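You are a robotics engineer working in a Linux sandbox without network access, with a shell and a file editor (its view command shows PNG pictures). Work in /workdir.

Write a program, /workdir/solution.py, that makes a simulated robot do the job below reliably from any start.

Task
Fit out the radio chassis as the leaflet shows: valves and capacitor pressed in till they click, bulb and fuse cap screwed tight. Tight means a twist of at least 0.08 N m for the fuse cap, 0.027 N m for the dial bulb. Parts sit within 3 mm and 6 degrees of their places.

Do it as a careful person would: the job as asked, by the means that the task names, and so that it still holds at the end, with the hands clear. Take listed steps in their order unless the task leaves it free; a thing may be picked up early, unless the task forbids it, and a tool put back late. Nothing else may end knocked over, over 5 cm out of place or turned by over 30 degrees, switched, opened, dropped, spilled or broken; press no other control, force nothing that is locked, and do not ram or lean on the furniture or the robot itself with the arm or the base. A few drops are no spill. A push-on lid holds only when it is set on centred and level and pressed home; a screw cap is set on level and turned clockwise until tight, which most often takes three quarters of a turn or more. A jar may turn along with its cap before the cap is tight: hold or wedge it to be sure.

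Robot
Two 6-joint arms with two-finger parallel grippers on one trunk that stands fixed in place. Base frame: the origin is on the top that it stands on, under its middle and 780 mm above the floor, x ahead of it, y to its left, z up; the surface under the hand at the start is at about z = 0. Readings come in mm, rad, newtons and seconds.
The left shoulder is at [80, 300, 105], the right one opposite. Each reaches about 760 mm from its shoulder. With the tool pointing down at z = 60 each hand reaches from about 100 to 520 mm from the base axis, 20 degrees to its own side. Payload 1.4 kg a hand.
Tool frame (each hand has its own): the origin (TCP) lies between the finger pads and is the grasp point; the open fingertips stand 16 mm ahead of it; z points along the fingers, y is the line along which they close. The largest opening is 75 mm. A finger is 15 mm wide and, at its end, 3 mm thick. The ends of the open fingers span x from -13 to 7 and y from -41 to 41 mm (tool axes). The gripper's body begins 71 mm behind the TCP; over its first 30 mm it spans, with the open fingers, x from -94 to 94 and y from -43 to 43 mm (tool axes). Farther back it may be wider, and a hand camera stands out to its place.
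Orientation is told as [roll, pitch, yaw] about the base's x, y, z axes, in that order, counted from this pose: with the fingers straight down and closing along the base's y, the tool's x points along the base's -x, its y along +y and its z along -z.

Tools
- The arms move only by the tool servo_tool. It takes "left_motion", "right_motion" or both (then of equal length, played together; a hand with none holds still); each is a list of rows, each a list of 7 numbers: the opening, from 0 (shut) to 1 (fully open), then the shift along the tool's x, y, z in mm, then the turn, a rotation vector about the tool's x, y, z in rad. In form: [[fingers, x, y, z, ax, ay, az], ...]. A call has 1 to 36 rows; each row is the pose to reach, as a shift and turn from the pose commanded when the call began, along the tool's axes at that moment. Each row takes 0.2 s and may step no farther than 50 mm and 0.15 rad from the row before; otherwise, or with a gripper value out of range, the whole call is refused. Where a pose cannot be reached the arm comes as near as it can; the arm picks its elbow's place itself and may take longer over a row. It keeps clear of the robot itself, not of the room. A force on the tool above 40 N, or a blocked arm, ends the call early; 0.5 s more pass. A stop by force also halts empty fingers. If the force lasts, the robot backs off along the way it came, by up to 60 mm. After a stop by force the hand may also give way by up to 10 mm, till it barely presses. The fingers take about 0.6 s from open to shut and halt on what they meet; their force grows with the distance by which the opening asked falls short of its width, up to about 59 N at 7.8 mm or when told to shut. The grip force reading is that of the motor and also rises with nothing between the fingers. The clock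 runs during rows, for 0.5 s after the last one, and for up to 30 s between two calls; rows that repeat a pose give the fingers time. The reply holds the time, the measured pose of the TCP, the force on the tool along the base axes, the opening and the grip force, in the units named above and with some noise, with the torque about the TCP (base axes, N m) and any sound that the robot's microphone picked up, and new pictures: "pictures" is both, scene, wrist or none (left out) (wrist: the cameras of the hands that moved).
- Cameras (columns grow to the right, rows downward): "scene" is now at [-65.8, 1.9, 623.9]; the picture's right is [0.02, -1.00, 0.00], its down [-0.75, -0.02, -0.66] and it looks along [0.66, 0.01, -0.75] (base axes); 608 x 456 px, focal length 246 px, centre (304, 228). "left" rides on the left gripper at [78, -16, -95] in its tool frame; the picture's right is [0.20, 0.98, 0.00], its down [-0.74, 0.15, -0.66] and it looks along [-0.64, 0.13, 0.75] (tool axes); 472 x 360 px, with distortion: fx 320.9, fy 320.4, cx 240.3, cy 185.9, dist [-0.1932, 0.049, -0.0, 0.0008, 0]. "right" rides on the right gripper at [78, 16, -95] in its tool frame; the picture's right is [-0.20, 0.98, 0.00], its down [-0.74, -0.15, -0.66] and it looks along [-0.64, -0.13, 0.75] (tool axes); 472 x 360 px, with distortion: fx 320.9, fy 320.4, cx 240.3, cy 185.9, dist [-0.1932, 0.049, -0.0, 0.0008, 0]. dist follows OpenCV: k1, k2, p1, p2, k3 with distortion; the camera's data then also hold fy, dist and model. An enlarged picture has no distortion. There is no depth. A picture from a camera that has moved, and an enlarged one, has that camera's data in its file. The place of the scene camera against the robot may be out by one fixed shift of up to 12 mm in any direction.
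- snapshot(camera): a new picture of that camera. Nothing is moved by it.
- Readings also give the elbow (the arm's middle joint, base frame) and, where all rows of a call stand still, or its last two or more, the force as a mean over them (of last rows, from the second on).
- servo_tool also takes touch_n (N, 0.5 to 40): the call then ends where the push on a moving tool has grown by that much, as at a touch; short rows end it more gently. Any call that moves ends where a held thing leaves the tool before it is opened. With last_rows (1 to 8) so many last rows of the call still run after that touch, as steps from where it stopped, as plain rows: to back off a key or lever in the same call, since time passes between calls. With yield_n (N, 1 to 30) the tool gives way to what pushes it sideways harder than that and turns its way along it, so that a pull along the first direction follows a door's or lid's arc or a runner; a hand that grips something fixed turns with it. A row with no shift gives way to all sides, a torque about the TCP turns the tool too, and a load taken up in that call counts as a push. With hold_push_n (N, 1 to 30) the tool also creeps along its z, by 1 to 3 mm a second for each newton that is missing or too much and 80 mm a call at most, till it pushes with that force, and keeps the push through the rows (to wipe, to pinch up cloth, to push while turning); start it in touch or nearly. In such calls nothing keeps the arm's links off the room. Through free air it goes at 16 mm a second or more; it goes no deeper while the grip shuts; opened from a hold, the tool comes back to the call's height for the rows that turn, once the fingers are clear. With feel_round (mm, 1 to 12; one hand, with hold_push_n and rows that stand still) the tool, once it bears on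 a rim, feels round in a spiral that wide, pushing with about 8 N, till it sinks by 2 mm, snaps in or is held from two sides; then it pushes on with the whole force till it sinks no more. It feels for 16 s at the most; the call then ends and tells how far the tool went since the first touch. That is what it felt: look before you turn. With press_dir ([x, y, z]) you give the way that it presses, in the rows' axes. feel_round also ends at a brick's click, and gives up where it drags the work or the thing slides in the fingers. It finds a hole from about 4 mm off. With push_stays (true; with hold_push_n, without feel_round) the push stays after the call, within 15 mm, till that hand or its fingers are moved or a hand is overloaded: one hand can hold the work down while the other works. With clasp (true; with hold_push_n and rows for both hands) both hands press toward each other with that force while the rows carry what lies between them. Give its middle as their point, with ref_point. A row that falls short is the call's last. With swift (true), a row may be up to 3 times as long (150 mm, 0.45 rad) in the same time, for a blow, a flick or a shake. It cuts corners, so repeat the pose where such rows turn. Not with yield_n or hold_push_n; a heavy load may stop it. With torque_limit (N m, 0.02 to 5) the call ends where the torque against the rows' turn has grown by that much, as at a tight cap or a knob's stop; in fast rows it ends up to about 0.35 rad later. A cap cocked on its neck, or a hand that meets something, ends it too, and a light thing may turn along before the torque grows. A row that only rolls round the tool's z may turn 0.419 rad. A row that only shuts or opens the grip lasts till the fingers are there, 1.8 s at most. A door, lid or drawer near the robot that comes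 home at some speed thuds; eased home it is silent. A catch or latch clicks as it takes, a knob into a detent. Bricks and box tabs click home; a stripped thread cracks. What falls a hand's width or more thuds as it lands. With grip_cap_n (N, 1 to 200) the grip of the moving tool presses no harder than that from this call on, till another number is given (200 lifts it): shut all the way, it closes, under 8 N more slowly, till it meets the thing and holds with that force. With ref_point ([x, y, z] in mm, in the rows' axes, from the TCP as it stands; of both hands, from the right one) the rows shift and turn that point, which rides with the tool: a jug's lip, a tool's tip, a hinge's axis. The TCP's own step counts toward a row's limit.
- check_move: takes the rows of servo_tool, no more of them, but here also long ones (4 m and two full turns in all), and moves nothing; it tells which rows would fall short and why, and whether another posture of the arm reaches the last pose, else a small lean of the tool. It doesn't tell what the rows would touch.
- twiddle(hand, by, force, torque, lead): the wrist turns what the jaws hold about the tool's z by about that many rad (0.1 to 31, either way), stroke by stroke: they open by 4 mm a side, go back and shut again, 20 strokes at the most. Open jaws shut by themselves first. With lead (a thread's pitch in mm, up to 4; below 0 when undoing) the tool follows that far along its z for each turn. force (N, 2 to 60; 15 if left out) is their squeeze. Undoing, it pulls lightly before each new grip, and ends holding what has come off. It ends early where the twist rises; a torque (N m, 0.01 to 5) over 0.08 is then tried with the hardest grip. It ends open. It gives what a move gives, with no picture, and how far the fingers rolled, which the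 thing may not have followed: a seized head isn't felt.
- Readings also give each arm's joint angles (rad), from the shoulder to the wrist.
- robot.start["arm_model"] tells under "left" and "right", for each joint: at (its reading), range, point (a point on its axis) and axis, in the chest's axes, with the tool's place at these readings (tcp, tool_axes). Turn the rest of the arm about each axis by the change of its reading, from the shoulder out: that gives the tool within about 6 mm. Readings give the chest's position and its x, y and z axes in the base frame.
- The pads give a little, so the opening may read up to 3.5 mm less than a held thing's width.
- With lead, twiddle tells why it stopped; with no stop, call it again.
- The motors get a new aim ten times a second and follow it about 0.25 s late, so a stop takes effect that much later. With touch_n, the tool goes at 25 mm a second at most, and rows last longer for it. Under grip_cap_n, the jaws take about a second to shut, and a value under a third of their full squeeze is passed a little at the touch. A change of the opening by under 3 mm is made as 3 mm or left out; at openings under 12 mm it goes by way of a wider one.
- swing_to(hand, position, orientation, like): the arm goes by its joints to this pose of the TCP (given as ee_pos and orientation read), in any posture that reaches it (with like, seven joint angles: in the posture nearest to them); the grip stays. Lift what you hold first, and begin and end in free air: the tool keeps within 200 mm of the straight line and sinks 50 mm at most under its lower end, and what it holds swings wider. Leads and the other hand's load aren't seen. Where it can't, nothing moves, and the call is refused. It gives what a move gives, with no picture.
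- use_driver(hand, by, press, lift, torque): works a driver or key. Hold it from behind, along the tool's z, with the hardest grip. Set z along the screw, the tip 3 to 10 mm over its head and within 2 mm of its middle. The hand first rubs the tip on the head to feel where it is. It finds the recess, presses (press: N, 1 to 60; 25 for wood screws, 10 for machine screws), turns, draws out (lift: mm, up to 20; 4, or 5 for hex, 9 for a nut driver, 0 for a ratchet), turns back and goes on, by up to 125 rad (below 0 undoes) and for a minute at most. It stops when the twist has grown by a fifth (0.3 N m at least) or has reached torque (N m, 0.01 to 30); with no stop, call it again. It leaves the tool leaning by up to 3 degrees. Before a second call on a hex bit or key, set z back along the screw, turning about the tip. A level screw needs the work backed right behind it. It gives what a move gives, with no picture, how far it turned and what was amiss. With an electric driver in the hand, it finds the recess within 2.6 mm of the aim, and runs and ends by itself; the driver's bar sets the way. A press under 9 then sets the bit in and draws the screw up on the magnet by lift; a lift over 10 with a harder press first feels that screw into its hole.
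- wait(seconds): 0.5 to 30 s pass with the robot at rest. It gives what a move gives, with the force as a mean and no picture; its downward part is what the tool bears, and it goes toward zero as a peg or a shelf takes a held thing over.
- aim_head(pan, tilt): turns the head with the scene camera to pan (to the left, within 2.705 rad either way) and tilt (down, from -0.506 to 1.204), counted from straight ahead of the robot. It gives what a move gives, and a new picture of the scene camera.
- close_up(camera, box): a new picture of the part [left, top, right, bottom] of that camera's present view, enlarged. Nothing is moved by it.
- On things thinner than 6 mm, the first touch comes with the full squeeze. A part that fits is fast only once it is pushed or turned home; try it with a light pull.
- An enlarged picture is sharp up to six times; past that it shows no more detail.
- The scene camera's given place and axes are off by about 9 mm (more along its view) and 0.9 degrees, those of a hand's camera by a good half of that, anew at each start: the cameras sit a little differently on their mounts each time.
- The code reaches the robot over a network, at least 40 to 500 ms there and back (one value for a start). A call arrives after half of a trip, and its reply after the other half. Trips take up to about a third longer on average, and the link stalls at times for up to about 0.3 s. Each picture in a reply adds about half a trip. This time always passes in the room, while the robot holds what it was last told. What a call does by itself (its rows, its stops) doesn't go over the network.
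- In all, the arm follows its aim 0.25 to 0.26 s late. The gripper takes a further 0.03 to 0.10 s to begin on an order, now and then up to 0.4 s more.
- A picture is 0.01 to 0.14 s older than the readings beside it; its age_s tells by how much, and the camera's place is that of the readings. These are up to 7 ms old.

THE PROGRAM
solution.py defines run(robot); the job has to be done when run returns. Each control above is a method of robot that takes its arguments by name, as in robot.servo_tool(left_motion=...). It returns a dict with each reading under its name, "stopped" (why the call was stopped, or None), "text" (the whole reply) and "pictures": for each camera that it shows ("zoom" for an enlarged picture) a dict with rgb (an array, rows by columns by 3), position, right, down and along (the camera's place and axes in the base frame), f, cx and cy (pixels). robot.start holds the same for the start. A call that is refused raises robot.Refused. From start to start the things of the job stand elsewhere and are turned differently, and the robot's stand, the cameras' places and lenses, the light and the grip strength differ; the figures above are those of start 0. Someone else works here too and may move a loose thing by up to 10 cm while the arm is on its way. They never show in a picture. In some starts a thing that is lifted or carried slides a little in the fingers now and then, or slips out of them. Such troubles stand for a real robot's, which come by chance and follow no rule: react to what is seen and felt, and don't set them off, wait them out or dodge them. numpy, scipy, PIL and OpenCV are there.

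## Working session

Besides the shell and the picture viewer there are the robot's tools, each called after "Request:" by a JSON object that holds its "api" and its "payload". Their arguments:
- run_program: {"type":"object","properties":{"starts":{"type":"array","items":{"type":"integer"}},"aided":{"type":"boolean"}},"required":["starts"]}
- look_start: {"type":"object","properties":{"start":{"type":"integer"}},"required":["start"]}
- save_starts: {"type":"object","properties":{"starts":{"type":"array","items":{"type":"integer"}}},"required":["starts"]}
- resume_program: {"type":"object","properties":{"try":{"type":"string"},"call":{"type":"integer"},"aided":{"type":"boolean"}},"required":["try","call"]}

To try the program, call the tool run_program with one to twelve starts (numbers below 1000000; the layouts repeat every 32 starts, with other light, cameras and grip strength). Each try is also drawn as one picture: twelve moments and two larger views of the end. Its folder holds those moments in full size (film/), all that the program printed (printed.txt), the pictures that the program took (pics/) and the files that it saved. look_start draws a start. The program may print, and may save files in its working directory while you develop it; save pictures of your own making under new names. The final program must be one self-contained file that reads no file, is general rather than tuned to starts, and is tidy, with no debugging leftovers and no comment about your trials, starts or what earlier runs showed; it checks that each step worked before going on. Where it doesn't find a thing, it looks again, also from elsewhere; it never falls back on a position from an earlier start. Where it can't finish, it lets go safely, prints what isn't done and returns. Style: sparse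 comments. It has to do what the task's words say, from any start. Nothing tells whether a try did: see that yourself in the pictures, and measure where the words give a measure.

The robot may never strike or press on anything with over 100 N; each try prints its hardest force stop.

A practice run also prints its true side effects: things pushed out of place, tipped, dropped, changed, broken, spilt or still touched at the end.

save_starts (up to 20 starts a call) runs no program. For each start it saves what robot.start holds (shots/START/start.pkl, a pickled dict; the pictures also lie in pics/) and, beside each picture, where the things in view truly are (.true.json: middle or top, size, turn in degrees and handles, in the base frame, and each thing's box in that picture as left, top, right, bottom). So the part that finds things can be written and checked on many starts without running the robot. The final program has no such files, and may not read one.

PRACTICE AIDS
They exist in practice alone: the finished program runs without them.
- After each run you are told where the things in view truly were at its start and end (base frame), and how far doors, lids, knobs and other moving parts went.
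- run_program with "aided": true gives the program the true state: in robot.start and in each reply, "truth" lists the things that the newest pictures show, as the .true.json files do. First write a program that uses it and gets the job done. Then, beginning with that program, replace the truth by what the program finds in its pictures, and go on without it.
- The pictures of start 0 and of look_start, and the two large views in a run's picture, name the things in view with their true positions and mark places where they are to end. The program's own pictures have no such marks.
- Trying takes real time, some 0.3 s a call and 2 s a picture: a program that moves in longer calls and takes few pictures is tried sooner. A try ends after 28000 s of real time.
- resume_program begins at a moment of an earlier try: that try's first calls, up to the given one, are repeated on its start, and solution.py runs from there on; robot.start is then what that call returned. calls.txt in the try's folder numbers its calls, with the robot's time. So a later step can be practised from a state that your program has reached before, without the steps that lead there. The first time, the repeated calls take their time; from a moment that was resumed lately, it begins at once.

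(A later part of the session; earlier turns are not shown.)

```bash
cd /workdir; cat src/find.py src/bench.py
```

```text
# ---------------------------------------------------------------- finding the parts

AREA = ([-280, -520], [230, 520])
LEAST_MERIT = -0.13


def grid(lo, hi, step):
    return np.stack(np.meshgrid(*(np.arange(a, b + 1e-6, step) for a, b in zip(lo, hi)), indexing='ij'), -1).reshape(-1, len(lo))


def board_hue(views):
    """The board's colour in these views of one camera; all other colours are told against it."""
    P = grid([-110, -370, BOARD], [110, 370, BOARD], 8)
    found = []
    for view in views:
        uv = view.project(P)
        seen = view.shows(uv) & ~hidden(P, view.T[:3, 3], view.covers + FURNITURE, 3)
        found.append(view.lookup(view.hues(), uv[seen]))
    return np.median(np.vstack(found), 0)


def prepare(view, hue):
    """Sorts the pixels by colour, and notes how far the view reaches at each."""
    hues = view.hues() - hue.astype(np.float32)
    warmth, redness = hues[..., 1], hues[..., 2]
    maps = [np.min([np.minimum(hues[..., k] - lo, hi - hues[..., k]) / soft for k, ((lo, hi), soft) in
                    enumerate(zip(ranges, (0.3, 0.08, 0.08)))], 0) for ranges in COLOURS.values()]
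    view.colours = np.stack([(255 * np.clip(m + 0.5, 0, 1)).astype(np.uint8) for m in maps], -1)
    view.bare = (warmth > -0.09) & (warmth < 0.55) & (np.abs(redness + 0.15 * warmth) < 0.11) & (hues[..., 0] > -1.0)
    rays = view.rays(grid([0.5, 0.5], [view.h, view.w], 2)[:, ::-1]) * view.f / 0.55
    share = np.ones(len(rays))
    for block, T in FURNITURE:
        share = np.minimum(share, block.entry(apply(inv(T), view.T[:3, 3]), rays @ T[:3, :3], 2))
    view.depth = cv2.resize((share * view.f / 0.55).reshape(-1, (view.w + 1) // 2).astype(np.int16), (view.w, view.h),
                            interpolation=cv2.INTER_NEAREST)
    for block, T in view.covers:
        blank(view, block, T, 5)
    return view


def prepared(views):
    hue = board_hue(views)
    return [prepare(view, hue) for view in views]


def blank(view, block, T, border):
    """Takes what the body covers out of the view."""
    P = apply(inv(view.T) @ T, block.points)
    if P[:, 2].max() > 20:
        outline = [cv2.convexHull(np.round(view.pixels(np.maximum(P, [-np.inf, -np.inf, 5]))).astype(np.int32))]
        cv2.fillPoly(view.depth, outline, 0)
        cv2.polylines(view.depth, outline, True, 0, 2 * border)


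class Stencil:
    """A few points of a kind's contour for each side from which it may be seen, to try many poses at once."""

    POINTS, SPOTS = 56, 10
    made = {}

    def __init__(self, kind):
        self.kind, found = kind, []
        for rise in np.radians(np.arange(-85, 90, 10)):
            for turn in np.radians(np.arange(-37.5, 45, 15) if kind.square else [0]):
                eye = apply(kind.middle @ about(2, turn) @ about(1, -rise), [400, 0, 0])
                P, tangent = kind.contour(eye, 1.0)
                order = np.cumsum(np.linalg.norm(np.cross(tangent, unit(eye - P)), axis=1))
                chosen = np.searchsorted(order, (np.arange(self.POINTS) + 0.5) / self.POINTS * order[-1])
                found.append([P[chosen], tangent[chosen]])
        self.contours = np.array(found, np.float32)
        self.heights = (np.arange(self.SPOTS) + 0.5) / self.SPOTS * kind.length
        self.radii = np.interp(self.heights, *np.array(kind.outline).T)

    @classmethod
    def of(cls, kind):
        if kind not in cls.made:
            cls.made[kind] = cls(kind)
        return cls.made[kind]

    def tally(self, poses, view, edges):
        """For each pose, the sums of colour matches, of their weights, of edge matches and of theirs."""
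        kind, T = self.kind, (inv(view.T) @ poses).astype(np.float32)
        eye = unit(np.einsum('kij,ki->kj', T[:, :3, :3], -apply(T, kind.middle[:3, 3])))
        rise, bearing = np.arcsin(eye[:, 2]), np.arctan2(eye[:, 1], eye[:, 0])
        across = unit(np.cross(T[:, :3, 3], T[:, :3, 2]))[:, None] * (-1) ** np.arange(self.SPOTS)[:, None]
        axis = T[:, None, :3, 3] + self.heights[:, None] * T[:, None, :3, 2]
        met = self.heights + self.radii * np.tan(rise)[:, None]
        colour = kind.colours[np.searchsorted(kind.borders, met)]
        row, column, weight = self.places(view, axis + 0.4 * self.radii[:, None] * across, kind.radius)
        if 'metal' == list(COLOURS)[kind.colours[-1]]:
            # upright sides mirror the table
            weight = weight * np.where((poses[:, 2:3, 2] > 0.7) & (met < kind.length), 0.05, 1)
        inside = view.colours[row, column, colour]
        row, column, clear = self.places(view, axis + (kind.radius * (1 + 0.3 * kind.square) + 4) * across, kind.radius)
        sums = [((inside - 0.7 * clear * view.colours[row, column, colour]) * weight).mean(1) / 255, weight.mean(1)]
        if not edges:
            return sums + [0 * rise, 0 * rise]
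        index, turn = np.clip(np.degrees(rise) / 10 + 9, 0, 17).astype(int), bearing
        if kind.square:
            turn = np.round(bearing / (np.pi / 2)) * np.pi / 2
            index = 6 * index + np.clip(np.degrees(bearing - turn) / 15 + 3, 0, 5).astype(int)
        R = T[:, :3, :3] @ about(2, turn)[:, :3, :3].astype(np.float32)
        P, tangent = np.moveaxis(self.contours[index] @ np.swapaxes(R, 1, 2)[:, None], 1, 0)
        P = P + T[:, None, :3, 3]
        d = tangent[..., :2] * P[..., 2:] - P[..., :2] * tangent[..., 2:]
        k = np.round(np.arctan2(d[..., 0], -d[..., 1]) * 12 / np.pi).astype(int) % 12
        row, column, weight = self.places(view, P, 4)
        return sums + [(view.oriented(2)[row, column, k] * weight).mean(1) / 255, weight.mean(1)]

    @staticmethod
    def places(view, P, slack):
        uv = view.pixels(P)
        row, column = (np.clip(uv[..., k] + 0.5, 0, size - 1).astype(int) for k, size in ((1, view.h), (0, view.w)))
        return row, column, (view.shows(uv) & (P[..., 2] > 30) & (P[..., 2] < view.depth[row, column] + slack)).astype(np.float32)

    def match(self, poses, views, edges=True):
        """How well the colours and the edges agree with each pose, in 0..1, and how many views' worth show it."""
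        sums, middles = np.zeros((4, len(poses))), apply(poses, self.kind.middle[:3, 3])
        for view in views:
            P = apply(inv(view.T), middles)
            near = np.flatnonzero(view.shows(view.pixels(P), -20) & (P[:, 2] > 30) & (P[:, 2] < view.f / 0.5))
            for chunk in np.array_split(near, len(near) // 2000 + 1) if len(near) else []:
                sums[:, chunk] += self.tally(poses[chunk], view, edges)
        return (sums[0] + 0.03) / (sums[1] + 0.15), (sums[2] + 0.06) / (sums[3] + 0.3), sums[3 if edges else 1]

    def score(self, poses, views):
        colour, edge, _ = self.match(poses, views)
        return 0.35 * colour + 0.65 * edge

    def climb(self, T, views):
        """The best pose round about, and its score."""
        rng, spread = np.random.default_rng(0), leeway(self.kind, T)
        for scale in (1, 0.6, 0.35, 0.2):
            poses = displaced(self.kind, T, np.vstack([np.zeros(6), rng.normal(size=(120, 6)) * spread * scale]), np.eye(3))
            score = self.score(poses, views)
            T = poses[score.argmax()]
        return T, score.max()


def flipped(kind, T):
    return T @ kind.middle @ about(0, np.pi) @ inv(kind.middle)


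def right_way(kind, T, view, bodies):
    """The pose, turned over if the spot is not at the end where it belongs; None if neither end is in plain view."""
    (height, radius), eye = kind.spot, view.T[:3, 3]
    P, tangent, _ = circle(radius, height, 1)
    for way in (T, flipped(kind, T)):
        facing = unit(apply(inv(way), eye) - height * UP)[2] * (1 if height else -1)
        uv, ahead = (view.project(apply(way, points)) for points in (P, P + 0.1 * tangent))
        if facing > 0.33 and view.shows(uv).all() and not hidden(apply(way, P), eye, view.covers + bodies, 0.5).any():
            return way if view.edge_support(uv, ahead - uv, 3).mean() > 0.75 else flipped(kind, way)
    return None


def leeway(kind, T):
    """How a resting part may differ from a rough pose."""
    if abs(T[2, 2]) > 0.8:
        return np.array([3, 3, 0.8, 0.005, 0.005, 0.2])
    ends = apply(T, [[x, y, z] for x in (-12, 12) for y in (-12, 12) for z in (-5, kind.length + 5)])
    floors = floor_at(ends[:, 0], ends[:, 1])
    return np.array([3, 3, 1, 0.03, 0.03, 0.12] if floors.min() == floors.max() < PLATE else [3, 3, 4, 0.15, 0.15, 0.12])


def search_area(places):
    """Spots on the floor, all over the working area and round these places."""
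    xy = grid(np.subtract(AREA[0], 140), np.add(AREA[1], 140), 4.0)
    inside = ((xy >= AREA[0]) & (xy <= AREA[1])).all(1)
    xy = xy[np.any([inside] + [np.linalg.norm(xy - place[:2], axis=1) < 140 for place in places], 0)]
    return np.c_[xy, floor_at(*xy.T)]


def candidates(kind, views, spots, solids, count):
    """The likeliest resting poses of a part of this kind."""
    stencil, found = Stencil.of(kind), []
    for tilt, turns in [(0, np.arange(0, 1.57, 0.26) if kind.square else [0]), (np.pi / 2, np.arange(0, 6.28, np.pi / 15))]:
        height = kind.radius if tilt else kind.length / 2
        shapes = shift(height * UP) @ about(2, np.array(turns, float)) @ about(1, tilt) @ inv(kind.middle)
        probes = [shift(spots) @ shape for shape in shapes[::3]]
        seeds = spots[np.max([stencil.match(poses, views, False)[0] for poses in probes], 0) > 0.35]
        seeds = seeds[np.min([solid.distance((seeds + height * UP).astype(np.float32)) for solid in solids], 0) > kind.radius - 7]
        if not len(seeds):
            continue
        scores = np.array([stencil.score(shift(seeds) @ shape, views) for shape in shapes])
        for _ in range(count):
            turn, k = np.unravel_index(scores.argmax(), scores.shape)
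            if scores[turn, k] > 0.35:
                T = shift(seeds[k]) @ shapes[turn]
                found += [stencil.climb(way, views) for way in ([T, flipped(kind, T)] if tilt else [T])]
            scores[:, np.linalg.norm(seeds - seeds[k], axis=1) < 15] = 0
    found.sort(key=lambda f: -f[1])
    return [f for k, f in enumerate(found) if not any(alike(kind, f[0], T, 5, 0.3) for T, _ in found[:k])]


def appraise(kind, T, views, bodies):
    """Fits a rough pose to the views that show it; gives the pose and how far above the usual it scores."""
    stencil = Stencil.of(kind)
    views = [view for view in views if stencil.match(T[None], [view])[2][0] > 0.4]
    if not views:
        return T, -1.0
    T = fit_part(kind, T, views, leeway(kind, T), [2, 1, 0.6], bodies).T
    fits = [fit_part(kind, T, [view], np.r_[1, 1, 0.5, [0.01] * 3], [1, 0.6], bodies) for view in views]
    fine = np.average([fit.score for fit in fits], weights=[fit.count + 1 for fit in fits])
    return T, (fine + stencil.score(T[None], views)[0]) / 2 - kind.usual


def intrudes(kind, T, solids):
    balls = kind.balls()
    return clearance([(apply(T, balls[:, :3])[None], balls[:, 3])], solids, 0)[0] < -7.5


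def surest(pool, wanted):
    """Of the poses that match best all together, with none in another's way, the best one."""
    worth = np.array([merit - LEAST_MERIT + kind.radius * kind.length / 20000 for kind, _, merit in pool])
    rows, limits = [[entry[0] is kind for entry in pool] for kind in KINDS], [wanted.count(kind) for kind in KINDS]
    for i, (kind, T, _) in enumerate(pool):
        for j, (other, P, _) in enumerate(pool):
            if i != j and alike(kind, T, P, 110, 4) and intrudes(kind, T, [other.solid(P)]):
                rows.append([k in (i, j) for k in range(len(pool))])
                limits.append(1)
    chosen = milp(-worth, integrality=1, bounds=(0, 1), constraints=(np.array(rows, float), 0, limits)).x
    return pool[np.argmax(worth * chosen)][:2]


def search(views, known, spots, solids):
    """Finds the kit in the views: where the known parts were, and at the spots that the solids leave free."""
    wanted, parts, bodies, solids = list(KIT), [], FURNITURE + COLLARS[-2:], list(solids)

    def accept(part):
        parts.append(part)
        wanted.remove(part.kind)
        bodies.append((part.kind.block, part.T))
        solids.append(part.kind.solid(part.T))
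        for view in views:
            blank(view, *bodies[-1], 1)

    def fits_in(kind, T):
        return kind in wanted and not intrudes(kind, T, solids)

    for part in known:
        if floor_at(*part.T[:2, 3]) == PLATE:
            accept(part)
    for _ in range(2):
        guesses = [(part.kind, part.T) for part in known if fits_in(part.kind, part.T)]
        for kind in [kind for kind in KINDS if kind in wanted]:
            found = [f for f in candidates(kind, views, spots, solids, 4 + 2 * wanted.count(kind)) if fits_in(kind, f[0])]
            guesses += [(kind, T) for T, score in found[:3 + 3 * wanted.count(kind)] if score > kind.usual - 0.15]
        pool = [(kind, *appraise(kind, T, views, bodies)) for kind, T in guesses]
        while good := [entry for entry in pool if entry[2] > LEAST_MERIT and fits_in(*entry[:2])]:
            kind, T = surest(good, wanted)
            accept(Part(kind, T))
            parts[-1].merit = [e[2] for e in good if e[1] is T][0]  # DEV
            pool = [(k, *appraise(k, P, views, bodies)) if np.linalg.norm((P - T)[:3, 3]) < 130 else (k, P, m)
                    for k, P, m in pool if m > -0.2 and fits_in(k, P)]
    return parts


class Clutter:
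    """Whatever else stands on the table: the room that no view shows bare table through."""

    LO, HI, STEP = np.array([-250, -700, 2.5]), np.array([290, 650, 163]), 5.0

    def __init__(self, views, feet):
        shape = ((self.HI - self.LO) // self.STEP + 1).astype(int)
        free, foreign = np.zeros((2, *shape), np.uint8)
        xy = grid(self.LO[:2], self.HI[:2], self.STEP)
        bare = [cv2.morphologyEx(view.bare.astype(np.uint8), cv2.MORPH_OPEN, np.ones((7, 7))) > 0 for view in views]

        def votes(view, mask, z):
            P = apply(inv(view.T), np.c_[xy, np.full(len(xy), z)])
            row, column, seen = Stencil.places(view, P, 0)
            return (mask[row, column] & (seen > 0)).reshape(shape[:2])

        _, labels, stats, _ = cv2.connectedComponentsWithStats((sum(votes(v, b, 0) for v, b in zip(views, bare)) > 1).astype(np.uint8))
        top = np.zeros(shape[:2], np.uint8)
        cv2.fillPoly(top, [cv2.convexHull(cv2.findNonZero((labels == 1 + stats[1:, 4].argmax()).astype(np.uint8)))], 1)
        for view, mask in zip(views, bare):
            ends = view.on_plane(grid([0, 0], [view.h - 1, view.w - 1], 1)[:, ::-1], 0).reshape(view.h, view.w, 3)
            cells = np.clip((ends[..., :2] - self.LO[:2]) / self.STEP + 0.5, 0, shape[:2] - 1).astype(int)
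            strange = ~mask & (top[cells[..., 0], cells[..., 1]] > 0) & (view.depth >= view.depth.max())
            for k in range(shape[2]):
                free[..., k] += votes(view, mask, self.LO[2] + k * self.STEP)
                foreign[..., k] += votes(view, strange, self.LO[2] + k * self.STEP)
        taken = (foreign > 1) & (foreign > 4 * free)
        # what is low on the board is shadow
        taken[..., :6] = np.where((floor_at(*xy.T) > 0).reshape(shape[0], -1, 1), taken[..., 2:7].all(2, keepdims=True), taken[..., :6])
        taken &= (np.linalg.norm(xy[:, None] - feet, axis=2).min(1) > 120).reshape(shape[0], -1, 1)
        taken = ndimage.binary_opening(np.logical_and.accumulate(taken, 2), np.ones((2, 2, 1)))
        self.heights = taken.sum(2) * self.STEP  # DEV
        self.field = (ndimage.distance_transform_edt(~taken, self.STEP) - self.STEP / 2).astype(np.float32)
        self.give = 0.0

    def distance(self, P):
        inside = np.clip(P, self.LO, self.HI - 1)
        near = ndimage.map_coordinates(self.field, np.moveaxis((inside - self.LO) / self.STEP, -1, 0), order=1, mode='nearest')
        return near + np.linalg.norm(P - inside, axis=-1) + self.give


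# ---------------------------------------------------------------- the robot at its table

# x, y, z, azimuth, lean and roll of the left tool for looks at the chassis
SIGHTING_POSES = [(-70, 90, 210, -0.6, 0.4, 0), (-100, 30, 180, 0, 0.3, 0), (-40, 120, 180, -1.2, 0.3, 0),
                  (-220, 110, 170, -0.4, 0.05, 0), (-210, -60, 170, -0.3, 0.3, 0.8), (-60, 260, 190, -1.4, 0.3, 0),
                  (-40, 90, 185, -0.6, 0.3, 0.9), (-60, 40, 180, -0.6, 0.35, -0.9), (-60, 30, 170, -0.6, 0.65, 0)]
# spots of the table's left half, each with the side from which the hand's camera looks at it
SURVEY = [(-160, 70, 0, 120), (-160, 250, -60, -100), (-150, 430, 0, -100), (-20, 440, -40, 120), (-10, 260, -40, 140),
          (110, 260, -60, 120), (120, 420, -150, -130), (110, 460, -100, 90)]


class Bench:
    """The arms and cameras, and what is known of the things on the table."""

    def __init__(self, robot):
        self.robot = robot
        self.arms = [Arm(robot, 'left'), Arm(robot, 'right')]
        self.parts, self.lost, self.clutter = [], [], []
        self.stand = self.eye = np.eye(4)
        self.head = None
        self.surveys = 0

    @property
    def neck(self):
        return Solid(self.stand @ shift([0, 0, 300]), [48, 300])

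    def solids(self, *skip):
        return FIXTURES + self.clutter + [self.neck] + [p.kind.solid(p.T) for p in self.parts if p not in skip]

    def bodies(self, *skip):
        return [(p.kind.block, p.T) for p in self.parts if p not in skip]

    def cover(self, part):
        return FURNITURE + self.bodies(part) + (COLLARS if part.kind not in (CAP, CAN) else [])

    def loose(self):
        return [part for part in self.parts if not part.socket]

    def forget(self, part):
        self.parts = [other for other in self.parts if other is not part]
        self.lost.append(part)

    def scene(self, points):
        pic = self.head
        box = box_round(apply(inv(self.eye), points), pic['f'], (pic['cx'], pic['cy']), pic['rgb'].shape[1::-1])
        view = View(self.robot.close_up(camera='scene', box=box)['pictures']['zoom'])
        view.T = self.eye
        view.covers = [cover for arm in self.arms for cover in hand_covers(arm.T, arm.opening)]
        return view

    def go(self, arm, T):
        other = self.arms[arm.side > 0]
        arm.nudge = np.eye(4)
        path = route(arm, arm.joints_for(T), self.solids(arm.load) + other.solids(), arm.load and (arm.load.kind, arm.hold))
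        arm.follow(path)

    def park(self, *arms):
        for arm in arms or self.arms:
            if np.linalg.norm(arm.T[:3, 3] - arm.rest[:3, 3]) > 40:
                self.go(arm, arm.rest)

    def set_up(self):
        for arm in self.arms:
            arm.follow(arm.joints_for(np.array([pose(heading(0, 0.4), [380, arm.side * 300, 220]), arm.rest])))
        self.find_chassis()
        for arm in self.arms:
            arm.stand = self.stand
        for arm in self.arms:
            self.calibrate(arm)
            self.park(arm)
            self.arms[arm.side > 0].partner = arm.solids() + [arm.plinth]

    def find_chassis(self):
        for pan, tilt in [(0.0, 0.9), (0.0, 0.8), (0.2, 0.9), (-0.2, 0.9)]:
            self.head = self.robot.aim_head(pan=pan, tilt=tilt)['pictures']['scene']
            given = self.eye = camera_pose(self.head)
            view = self.scene(corners([260, -340, 0], [520, 340, 100]))
            seek_chassis(view)
            if locate([view], [5, 4, 3, 2, 1], (15, 0.05)).score > 0.5:
                self.eye = view.T
                self.sight_head((15, 0.05))
                self.stand = shift(self.eye[:3, 3]) @ about(2, twist_of(self.eye @ inv(given))[5]) @ shift(-given[:3, 3])
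                self.stand[2, 3] = 0
                return
        raise Trouble('the chassis was not found')

    def sight_head(self, spread):
        views = [self.scene(corners([-80, y - 85, 54], [80, y + 85, 64])) for y in (-85, 85)]
        locate(views, [2, 1, 0.5, 0.5], spread, self.bodies())
        self.eye = views[0].T

    def calibrate(self, arm):
        views, s = [], arm.side
        for x, y, z, azimuth, lean, roll in SIGHTING_POSES:
            q = arm.joints_for(pose(heading(s * azimuth, lean, s * roll), [x, s * y + 0.3 * self.stand[1, 3], z]))
            if arm.room(q) < 0.03:
                continue
            arm.follow([q])
            view = arm.look()
            if len(views) < 5:
                turn_onto_chassis(view, 0.05 if views else 0.2)
                view.covers = hand_covers(view.T @ inv(arm.lens), arm.opening)
            fit = locate([view], [5, 4, 3, 2, 1.5, 1, 0.6], (15, 0.05))
            self.note('sight', arm.hand, round(fit.score, 2), fit.count, twist_of(inv(view.tool @ arm.lens) @ view.T)[:3])
            if fit.score > 0.5:
                arm.add_sighting(view, fit.information)
                views.append(view)
        if len(views) < 3:
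            raise Trouble('the %s hand could not see the chassis' % arm.hand)
        lens, views = arm.lens, views[-3:] + [arm.look((60, 90, 420, 340))]
        fit = Fit([(view, finger_edges(arm.opening)) for view in views], lambda x: [inv(lens @ shifted(x))] * len(views),
                  lambda x: x / np.repeat([3, 0.008], 3), np.zeros(6), [2, 1.5, 1, 0.6, 0.4])
        arm.finger_sighting = (inv(lens @ shifted(fit.x)), whitener(fit.information, 0.15, 0.001))
        arm.calibrate()

    def vantage(self, arm, spot, offset):
        """The tool's pose that has the spot in plain view, from as near as may be to that offset."""
        steps = np.array([[x, y, z] for x in (-120, -60, 0, 60) for y in (-60, 0, 60) for z in (-50, 0, 50)])
        sight = turn_to([0, -0.27, 1], UP) @ inv(arm.lens)
        rolls = about(2, np.arange(24) * np.pi / 12)
        tools = np.vstack([shift(spot + way) @ turn_to(UP, -way) @ rolls @ sight for way in offset + steps])
        cost = cost_of(arm, [(tools, FULL)], self.solids() + [box_solid([-900, -900, 0], [900, 900, 135])])
        cost += np.repeat(np.linalg.norm(steps, axis=1) / 30, 24) + 0.4 * np.abs(arm.joints_for(tools) - arm.q).sum(1)
        return tools[cost.argmin()] if np.isfinite(cost.min()) else None

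    def overview(self, places=()):
        self.park()
        views = [self.scene(corners([-250, 0, 0], [200, side * 480, 60])) for side in (1, -1)]
        views += [self.scene(corners([x - 140, y - 140, 0], [x + 140, y + 140, 60])) for x, y, _ in places]
        locate(views, [3, 2, 1], (4, 0.006), self.bodies(), landmarks)
        return prepared(views)

    def hand_views(self, arm, places):
        """Views of the arm's half of the table and of these places, from other sides each time."""
        views, arm.grip = [], 1.0
        extra = [(x + dx, arm.side * y, 50 - dx, 60) for x, y, _ in places for dx in (-60, 60) if arm.side * y > -120]
        for x, y, dx, dy in SURVEY + extra:
            offset = apply(about(2, 0.7 * (self.surveys % 3 - 3 * (self.surveys % 3 > 1))), [dx, arm.side * dy, 300])
            tool = self.vantage(arm, np.array([x, arm.side * y, 20.0]), offset)
            if tool is not None:
                self.go(arm, tool)
                views.append(arm.look())
                locate(views[-1:], [3, 2, 1], (2, 0.005), self.bodies(), landmarks)
        self.park(arm)
        return prepared(views)

    def survey(self):
        """Finds the loose parts and whatever else stands on the table; looks again while a part is missing."""
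        places = []
        for _ in range(3):
            views = self.overview(places) + self.hand_views(self.arms[0], places) + self.hand_views(self.arms[1], places)
            self.surveys += 1
            known = self.parts
            self.parts = search(views, known, search_area(places), BULK + [self.neck] + [arm.plinth for arm in self.arms])
            self.clutter = [Clutter(views, np.array([arm.foot[:2, 3] for arm in self.arms]))]
            kinds = [part.kind for part in self.parts]
            self.lost = [part for part in self.lost + known if kinds.count(part.kind) < KIT.count(part.kind)
                         and all(np.linalg.norm(part.middle - found.middle) > 15 for found in self.parts)]
            if len(kinds) == len(KIT):
                break
            places = [part.middle for part in self.lost[-3:]]
            self.note('INCOMPLETE', len(self.parts), places)
        self.note('survey', len(self.parts), '; '.join('%s %.2f %s %s' % (p.kind.name, getattr(p, 'merit', 9), p.middle.round(), p.T[:3, 2].round(1)) for p in self.loose()), keep=dict(parts=[(p.kind.name, p.T, p.socket) for p in self.parts], heights=self.clutter[0].heights))

    def check_table(self):
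        """Surveys anew if a loose part no longer looks as it did."""
        views = self.overview()
        for view in views:
            for part in self.parts:
                if part.socket:
                    blank(view, part.kind.block, part.T, 1)
        for part in self.loose():
            stencil, before = Stencil.of(part.kind), part.likeness
            part.likeness = stencil.score(part.T[None], views)[0] if stencil.match(part.T[None], views)[2][0] > 0.5 else None
            if before and part.likeness and part.likeness < before - 0.15:
                self.note('changed', part.kind.name, before, part.likeness)
                self.forget(part)
                self.survey()
                return self.check_table()
```

```bash
cd /workdir; cat src/plan.py src/look.py
```

```text
# ---------------------------------------------------------------- planning

class Part:
    def __init__(self, kind, T):
        self.kind, self.T, self.socket, self.home, self.level = kind, T, None, False, 3
        self.origin, self.likeness, self.ends_known = self.middle, None, not kind.spot

    @property
    def middle(self):
        return (self.T @ self.kind.middle)[:3, 3]


def route(arm, goal, solids, held=None):
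    """Joint angles to pass on the way to the goal."""
    solids = solids + FLOORS
    start, opening = arm.q, max(arm.opening, 0 if held else arm.grip * FULL)
    ends = arm.gaps(np.array([start, goal]), opening, solids, held, 16)
    tips = arm.tool_at(np.array([start, goal]))[:, :3, 3]
    weights, known = np.array([1, 1.5, 1, 0.5, 0.3, 0.2]), {}

    def free(a, b, slope):
        key = (a.tobytes(), b.tobytes(), slope)
        if key not in known:
            q = np.linspace(a, b, int(np.abs((b - a) * [1, 1, 1, 0.7, 0.5, 0.3]).max() / 0.025) + 2)
            away = np.linalg.norm(arm.tool_at(q)[:, None, :3, 3] - tips, axis=-1)
            need = np.minimum(15, (np.minimum(ends, 4) - 1.5 + slope * away).min(1))
            known[key] = np.all(arm.gaps(q, opening, solids, held, 16) >= need)
        return known[key]

    def raised(q, up, back):
        return np.clip(q + [0, -up - 0.75 * back, back, 0, 0, 0], arm.lo + 0.1, arm.hi - 0.1) if up or back else q

    def length(path):
        return np.linalg.norm(np.diff(path, axis=0) * weights, axis=1).sum()

    lifts = [(0, 0), (0.08, 0), (0.18, 0), (0.3, 0), (0.45, 0), (0.15, 0.25), (0.35, 0.35), (0.6, 0.5), (0.1, -0.25), (0.2, -0.5)]
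    for path in sorted(([start, raised(start, *a), raised(goal, *b), goal] for a in lifts for b in lifts), key=length):
        if all(free(path[k], path[k + 1], 0.15) for k in (0, 2, 1)):
            return path[1:]
    rng, trees = np.random.default_rng(0), [[[start]], [[goal]]]
    for k in range(600):
        aim = rng.normal((start, goal)[k % 2], 0.3 / weights ** 0.5) if k % 4 < 2 else rng.uniform(arm.lo, arm.hi)
        tree, other = trees[k % 2], trees[1 - k % 2]
        branch = min(tree, key=lambda b: length([b[-1], aim]))
        q = branch[-1] + (np.clip(aim, arm.lo + 0.1, arm.hi - 0.1) - branch[-1]) * rng.uniform(0.1, 0.6)
        if free(branch[-1], q, 0.05):
            tree.append(branch + [q])
            back = min(other, key=lambda b: length([b[-1], q]))
            if free(q, back[-1], 0.05):
                return (tree[-1] + back[::-1])[::1 - 2 * (k % 2)][1:]
    raise Trouble('no way for the %s arm' % arm.hand)


def floor_at(x, y):
    on_board = (np.abs(x) < BOARD_BOX[1][0]) & (np.abs(y) < BOARD_BOX[1][1])
    return np.where((np.abs(x) < BODY[1][0]) & (np.abs(y) < BODY[1][1]), PLATE, np.where(on_board, BOARD, 0))


def resting(kind, x, y, yaw, tilt):
    """The part's pose with its middle over this spot, just touching the floor."""
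    T = about(2, yaw) @ about(1, tilt) @ inv(kind.middle)
    return shift([x, y, floor_at(x, y) - apply(T, kind.block.points)[:, 2].min()]) @ T


def alike(kind, A, B, distance, angle):
    return np.linalg.norm(((A - B) @ kind.middle)[:3, 3]) < distance and angle_between(A[:3, 2], B[:3, 2]) < angle


def aligned(kind, T, like):
    """The pose T, turned about the part's axis to be as near as may be to the other."""
    R = T[:3, :3].T @ like[:3, :3]
    spin = np.arctan2(R[1, 0] - R[0, 1], R[0, 0] + R[1, 1])
    return T @ about(2, np.round(spin / (np.pi / 2)) * np.pi / 2 if kind.square else spin)


def hold_of(height, tilt, depth):
    """The part's pose in the hand: gripped at this height, the tool tilted off its axis, so far toward the tips."""
    return shift([0, 0, depth]) @ about(1, np.pi + np.radians(tilt)) @ shift([0, 0, -height])


def pinched(kind, hold):
    """The hold once the fingers have centred the part between them."""
    height = grip_height(hold)
    level = about(1, np.arctan2(hold[0, 2], hold[2, 2]))
    return aligned(kind, shift(apply(hold, height * UP) * [1, 0, 1]) @ level @ shift(-height * UP), hold)


def slipped(hold):
    """The holds after slides along the part's axis and swings about the pads."""
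    return [shift(6 * UP) @ about(1, swing) @ shift(-6 * UP) @ hold @ shift(way * UP)
            for way in (-28, -14, 0, 14, 28) for swing in (-0.45, 0, 0.45) if way or swing]


def grip_height(hold):
    return apply(inv(hold), [0, 0, 6])[2]


def grip_width(kind, hold):
    return kind.width(grip_height(hold))


def cost_of(arm, stations, solids):
    """For alternatives that each pass the stations (tool poses, opening), how awkward they are."""
    angles = [arm.joints_for(T) for T, _ in stations]
    room = np.min([arm.room(q) for q in angles], 0)
    cost = np.where(room > 0.04, 2 * np.maximum(0, 1 - room / 0.3) ** 2 + 0.25 * np.abs(angles[0][:, 4:]).sum(1), np.inf)
    gap = np.full(len(cost), 12.0)
    for q, (_, opening) in zip(angles, stations):
        ok = np.isfinite(cost) & (gap > 0)
        if ok.any():
            gap[ok] = np.minimum(gap[ok], arm.gaps(q[ok], opening, solids, floors=FLOORS))
    return np.where(gap > 0, cost + 5 * (1 - gap / 12) ** 2, np.inf)


def sight_cost(arm, tools, targets, solids):
    """What it costs that something stands between the hand's camera and the target."""
    way = unit((tools @ arm.lens)[:, :3, 3] - targets)
    line = targets[:, None] + np.arange(30, 100, 12)[:, None] * way[:, None]
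    return 0.5 * np.minimum(6 - clearance([(line, np.zeros(6))], solids, 6), 12)


def reach_costs(arm, kind, places, holds, solids, play, rise=30, taking=True):
    """For each place of the part and each hold, the cost and the tool pose of the best way round to stand."""
    upright = abs(places[0][2, 2]) > 0.8
    spins = np.arange(0, 6.28, np.pi / (2 if kind.square else 12 if upright else 18))
    if kind.square and taking and not upright:
        spins = (spins[:, None] + [-0.3, -0.15, 0, 0.15, 0.3]).ravel()
    tools = np.array(places)[:, None, None] @ about(2, spins) @ inv(np.array(holds))[:, None]
    cost = np.full(tools.shape[:3], np.inf)
    widths = np.ceil([grip_width(kind, hold) for hold in holds])
    for width in set(widths):
        chosen = (tools[..., 2, 2] < -0.2) & (np.abs(tools[..., 2, 1]) < 0.6) & (widths == width)[:, None]
        T, free, back = tools[chosen], width + play, 50 if taking else 30
        if len(T):
            stations = [(T @ shift([0, 0, -share * back]), free) for share in (0, 0.5, 1)] + [(shift(rise * UP) @ T, width)]
            cost[chosen] = (12 if kind.square else 5) * np.abs(T[:, 2, 1]) + cost_of(arm, stations, solids)
    ok = np.isfinite(cost)
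    if ok.any() and floor_at(*places[0][:2, 3]) == PLATE:
        cost[ok] += sight_cost(arm, tools[ok], (np.array(places) @ kind.middle)[np.nonzero(ok)[0], :3, 3], solids)
    return cost.min(2), np.take_along_axis(tools, cost.argmin(2)[..., None, None, None], 2)[:, :, 0]


class Move:
    """One carry: the arm takes the part with the tool at pick, and brings it within so many carries of its seat."""

    def __init__(self, cost, arm, hold, pick, play, level):
        self.cost, self.arm, self.hold, self.pick, self.play, self.level = cost, arm, hold, pick, play, level


class Plan:
    """The way of one part to its seat: laid anew, stood up and set in, as far as these are needed."""

    HOP = 2.5

    def __init__(self, arms, part, seat, solids):
        self.arms, self.part, self.kind, self.seat, self.solids = arms, part, part.kind, seat, solids
        self.stages = {}

    def holds(self, tilts, heights, depths):
        """Holds with their drawbacks."""
        chosen = [(h, t, d) for t in tilts for h in heights for d in depths]
        drawbacks = [0.4 * list(heights).index(h) + 0.15 * (d - 6) + (0.04 * abs(t - 18) if abs(t) < 45 else 0) for h, t, d in chosen]
        return np.array([hold_of(*c) for c in chosen]), np.array(drawbacks)

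    def spots(self, room, count):
        xy = [(x, y) for x in np.arange(-270, -139, 32) for y in np.arange(-330, 331, 33)]
        xy += [(x, s * y) for x in (-70, -25, 20, 65) for y in (225, 275, 325) for s in (1, -1)]
        P = np.array([[x, y, floor_at(x, y) + 10] for x, y in xy], np.float32)
        gap = np.min([solid.distance(P) for solid in self.solids], 0)
        gap = np.minimum(gap, np.abs((np.abs(P[:, :2]) - BOARD_BOX[1][:2]).max(1)) + 18)
        cost = np.linalg.norm(P - self.part.origin, axis=1) / 200 + np.hypot(P[:, 0] + 170, P[:, 1]) / 100 - np.minimum(gap, 110) / 30
        chosen = []
        for k in np.argsort(cost):
            if gap[k] > room and len(chosen) < count and all(np.hypot(*np.subtract(xy[k], c)) > 40 for c in chosen):
                chosen.append(xy[k])
        return chosen

    def stage(self, level):
        """The poses that are so many carries from the seat (3: any to get rid of it), and what the rest costs from each."""
        kind = self.kind
        if level == 0:
            return [self.seat], np.zeros(1)
        if level not in self.stages:
            if level == 1:
                spots = PLATE_SPOTS if kind.length < 40 else self.spots(40, 16)
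                poses = [resting(kind, x, y, yaw, 0) for x, y in spots for yaw in ((0, 0.5, 1) if kind.square else (0,))]
                holds, drawbacks = self.holds([10, 20, 30, 40], kind.grips, [6])
            else:
                poses = [resting(kind, x, y, yaw, np.pi / 2 + slant) for x, y in self.spots(kind.length / 2 + 25, 6)
                         for yaw in np.arange(0, 6.28, np.pi / 4) for slant in ([0] if level == 2 else [0, -0.5, 0.5, -1, 1])]
                holds, drawbacks = self.holds([-48, 55, 62, 70], kind.grips[:1], [9 if kind.radius > 10 else 13])
            poses = [T for T in poses if not alike(kind, T, self.part.T, 20, 0.4)]
            last = level == 3 or (level == 1 and self.seat is None)
            rest = np.array([8 * abs(T[2, 2]) * (level == 3) if last else np.inf for T in poses])
            for arm in self.arms if poses and np.isinf(rest).all() else []:
                onward = self.puts(arm, holds, level - 1)[0].min(0, initial=np.inf) + drawbacks
                ok = np.isfinite(onward)
                if ok.any():
                    rest = np.minimum(rest, (reach_costs(arm, kind, poses, holds[ok], self.solids, 10)[0] + onward[ok]).min(1) + self.HOP)
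            keep = np.flatnonzero(np.isfinite(rest))
            self.stages[level] = [poses[k] for k in keep], rest[keep]
        return self.stages[level]

    def puts(self, arm, holds, level):
        """For each pose of that stage and each hold, the cost from there on and the tool's pose."""
        poses, rest = self.stage(level)
        if not poses:
            return np.zeros((0, len(holds))), None
        cost, tools = reach_costs(arm, self.kind, poses, holds, self.solids, 7, 30 if level else self.kind.rise, False)
        return cost + rest[:, None], tools

    def best_put(self, arm, hold, levels):
        """Where to take the part as it now sits in the hand: the stage, the part's pose and the tool's."""
        for level in levels:
            cost, tools = self.puts(arm, [hold], level)
            if np.isfinite(cost).any():
                return level, self.stage(level)[0][cost.argmin()], tools[cost.argmin(), 0]
        raise Trouble('no place to set the %s down' % self.kind.name)

    def first_move(self, enough, play):
        """The best first carry, with the fingers opened by `play` more than the part is wide.

        It leads farther from the seat than `enough` only if there is no other."""
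        kind, best, T = self.kind, None, self.part.T
        tilts = np.r_[-125, -110, -100:-75:10, -70, -62, -55, -48, -40:45:10, 48, 55, 62, 70, 80:105:10, 110, 125]
        heights = kind.grips + ([kind.length / 2] if abs(T[2, 2]) < 0.8 and kind.width(kind.length / 2) > 2 * kind.radius - 0.5 else [])
        depths = [6] if abs(T[2, 2]) > 0.8 and kind.length > 40 else [6, 9, 11.5, 13]
        holds, drawbacks = self.holds(tilts, heights, depths)
        each = len(heights) * len(depths)
        picks = [[a[0] for a in reach_costs(arm, kind, [T], holds, self.solids, play)] for arm in self.arms]
        for level, fitting in enumerate([(tilts >= 0) & (tilts <= 40), np.abs(tilts) <= 80, np.abs(tilts) > 45]):
            if (level == 0 and (self.seat is None or T[2, 2] < 0.8)) or (best and (best.cost < 5 + 3 * level or level > enough)):
                continue
            for arm, (taking, tools) in zip(self.arms, picks):
                taking = np.where(np.repeat(fitting, each), taking + drawbacks, np.inf)
                order = np.argsort(taking, kind='stable')
                order = [k for k in order if np.isfinite(taking[k])]
                if level:
                    order = [k for i, k in enumerate(order) if sum(j // each == k // each for j in order[:i]) < 3 - level]
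                if order:
                    cost = self.puts(arm, holds[order], level)[0].min(0, initial=np.inf) + taking[order]
                    if cost.min() < (best.cost if best else np.inf):
                        k = order[cost.argmin()]
                        best = Move(cost.min(), arm, holds[k], tools[k], play, level)
        return best


# ---------------------------------------------------------------- fitting what is known to pictures

def visible(view, contour, T, bodies=()):
    """The contour without what the hands and these bodies hide."""
    def rest(eye, step):
        P, tangent = contour(eye, step)
        keep = ~hidden(apply(T, P), view.T[:3, 3], list(view.covers) + list(bodies), 0.5)
        return P[keep], tangent[keep]
    return rest


def share_seen(kind, T, view, bodies):
    eye = apply(inv(T), view.T[:3, 3])
    return len(visible(view, kind.contour, T, bodies)(eye, 2.0)[0]) / len(kind.contour(eye, 2.0)[0])


def seek_chassis(view):
    """Tries places of the chassis all over the table, and sets the view's place by the best."""
    spots = np.array([[x, y, 0] for x in np.arange(320.0, 461, 5) for y in np.arange(-170.0, 171, 5)])
    P, tangent = chassis_edges(view.T[:3, 3] - spots.mean(0), 12)
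    best = (-np.inf, np.eye(4))
    for turn in about(2, np.arange(-0.3, 0.31, 0.03)):
        uv, ahead = (view.project(apply(turn, points) + spots[:, None]) for points in (P, P + 0.1 * tangent))
        score = view.edge_support(uv, ahead - uv, 2).mean(1)
        if score.max() > best[0]:
            best = (score.max(), shift(spots[score.argmax()]) @ turn)
    view.T, view.covers = inv(best[1]) @ view.T, []


def turn_onto_chassis(view, span):
    """Turns the view to where the chassis' edges fit best."""
    P, tangent = chassis_edges(view.T[:3, 3], 6)
    P, tangent = apply(inv(view.T), P), tangent @ view.T[:3, :3]
    keep = view.shows(view.pixels(P), -30) & (P[:, 2] > 20)
    P, tangent = P[keep], tangent[keep]
    angles, rolls = np.arange(-span, span + 1e-6, 0.013), round(span / 0.06)
    best = (-np.inf, np.eye(3))
    for roll in np.arange(-rolls, rolls + 1) * 0.035:
        for pitch in angles:
            turns = Rot.from_rotvec([[pitch, yaw, roll] for yaw in angles]).as_matrix()
            uv, ahead = view.pixels(P @ turns), view.pixels((P + 0.1 * tangent) @ turns)
            score = ((view.edge_support(uv, ahead - uv, 2) - 0.4) * view.shows(uv)).sum(1)
            if score.max() > best[0]:
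                best = (score.max(), turns[score.argmax()])
    view.T = view.T @ pose(best[1], [0, 0, 0])


def locate(views, widths, spread, bodies=(), marks=chassis_edges):
    """Sets the place of views from one camera by the chassis in them."""
    T = views[0].T
    fit = Fit([(view, visible(view, marks, np.eye(4), bodies)) for view in views],
              lambda x: [inv(T @ shifted(x))] * len(views), lambda x: x / np.repeat(spread, 3), np.zeros(6), widths, 3.0)
    for view in views:
        view.T = T @ shifted(fit.x)
    return fit


def displaced(kind, T, x, frame):
    """The part's pose after shifts and turns about its middle, along the frame's axes."""
    middle = T @ kind.middle
    poses = shift(middle[:3, 3] + x[..., :3] @ frame.T)
    poses[..., :3, :3] = rot(x[..., 3:] @ frame.T) @ middle[:3, :3]
    return poses @ inv(kind.middle)


def fit_part(kind, T, views, spread, widths, bodies=(), frame=np.eye(3)):
    """Fits the part near the pose T; spread holds the likely shifts and turns along the frame's axes."""
    backs, axis = np.array([inv(view.T) for view in views]), T[:3, 2] @ frame
    fit = Fit([(view, visible(view, kind.contour, T, bodies)) for view in views], lambda x: backs @ displaced(kind, T, x, frame),
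              lambda x: np.r_[x / spread, 0 if kind.square else 1e3 * x[3:] @ axis], np.zeros(6), widths, 1.5)
    fit.T = displaced(kind, T, fit.x, frame)
    fit.evidence = fit.count * (fit.score - 0.5)
    return fit


def refind(kind, T, view, spread, stray, bodies=(), frame=np.eye(3)):
    """Like fit_part, but also tries whether the part has strayed farther."""
    P, tangent = visible(view, kind.contour, T, bodies)(apply(inv(T), view.T[:3, 3]), 2.0)
    x = np.random.default_rng(0).normal(size=(600, 6)) * stray * np.linspace(0.1, 1.2, 600)[:, None]
    poses = np.array([aligned(kind, S, T) if not kind.square else S for S in displaced(kind, T, x, frame)])
    uv, ahead = view.project(apply(poses, P)), view.project(apply(poses, P + 0.1 * tangent))
    reach = max(2, 1.2 * view.f / np.linalg.norm((T @ kind.middle - view.T)[:3, 3]))
    support = (view.edge_support(uv, ahead - uv, reach) * view.shows(uv)).sum(1)
    near, *others = (fit_part(kind, S, [view], spread, [2, 1.5, 1, 0.5], bodies, frame) for S in [T, *poses[np.argsort(-support)[:3]]])
    far = max(others, key=lambda fit: fit.score)
    return far if far.score > near.score + 0.05 else near
```

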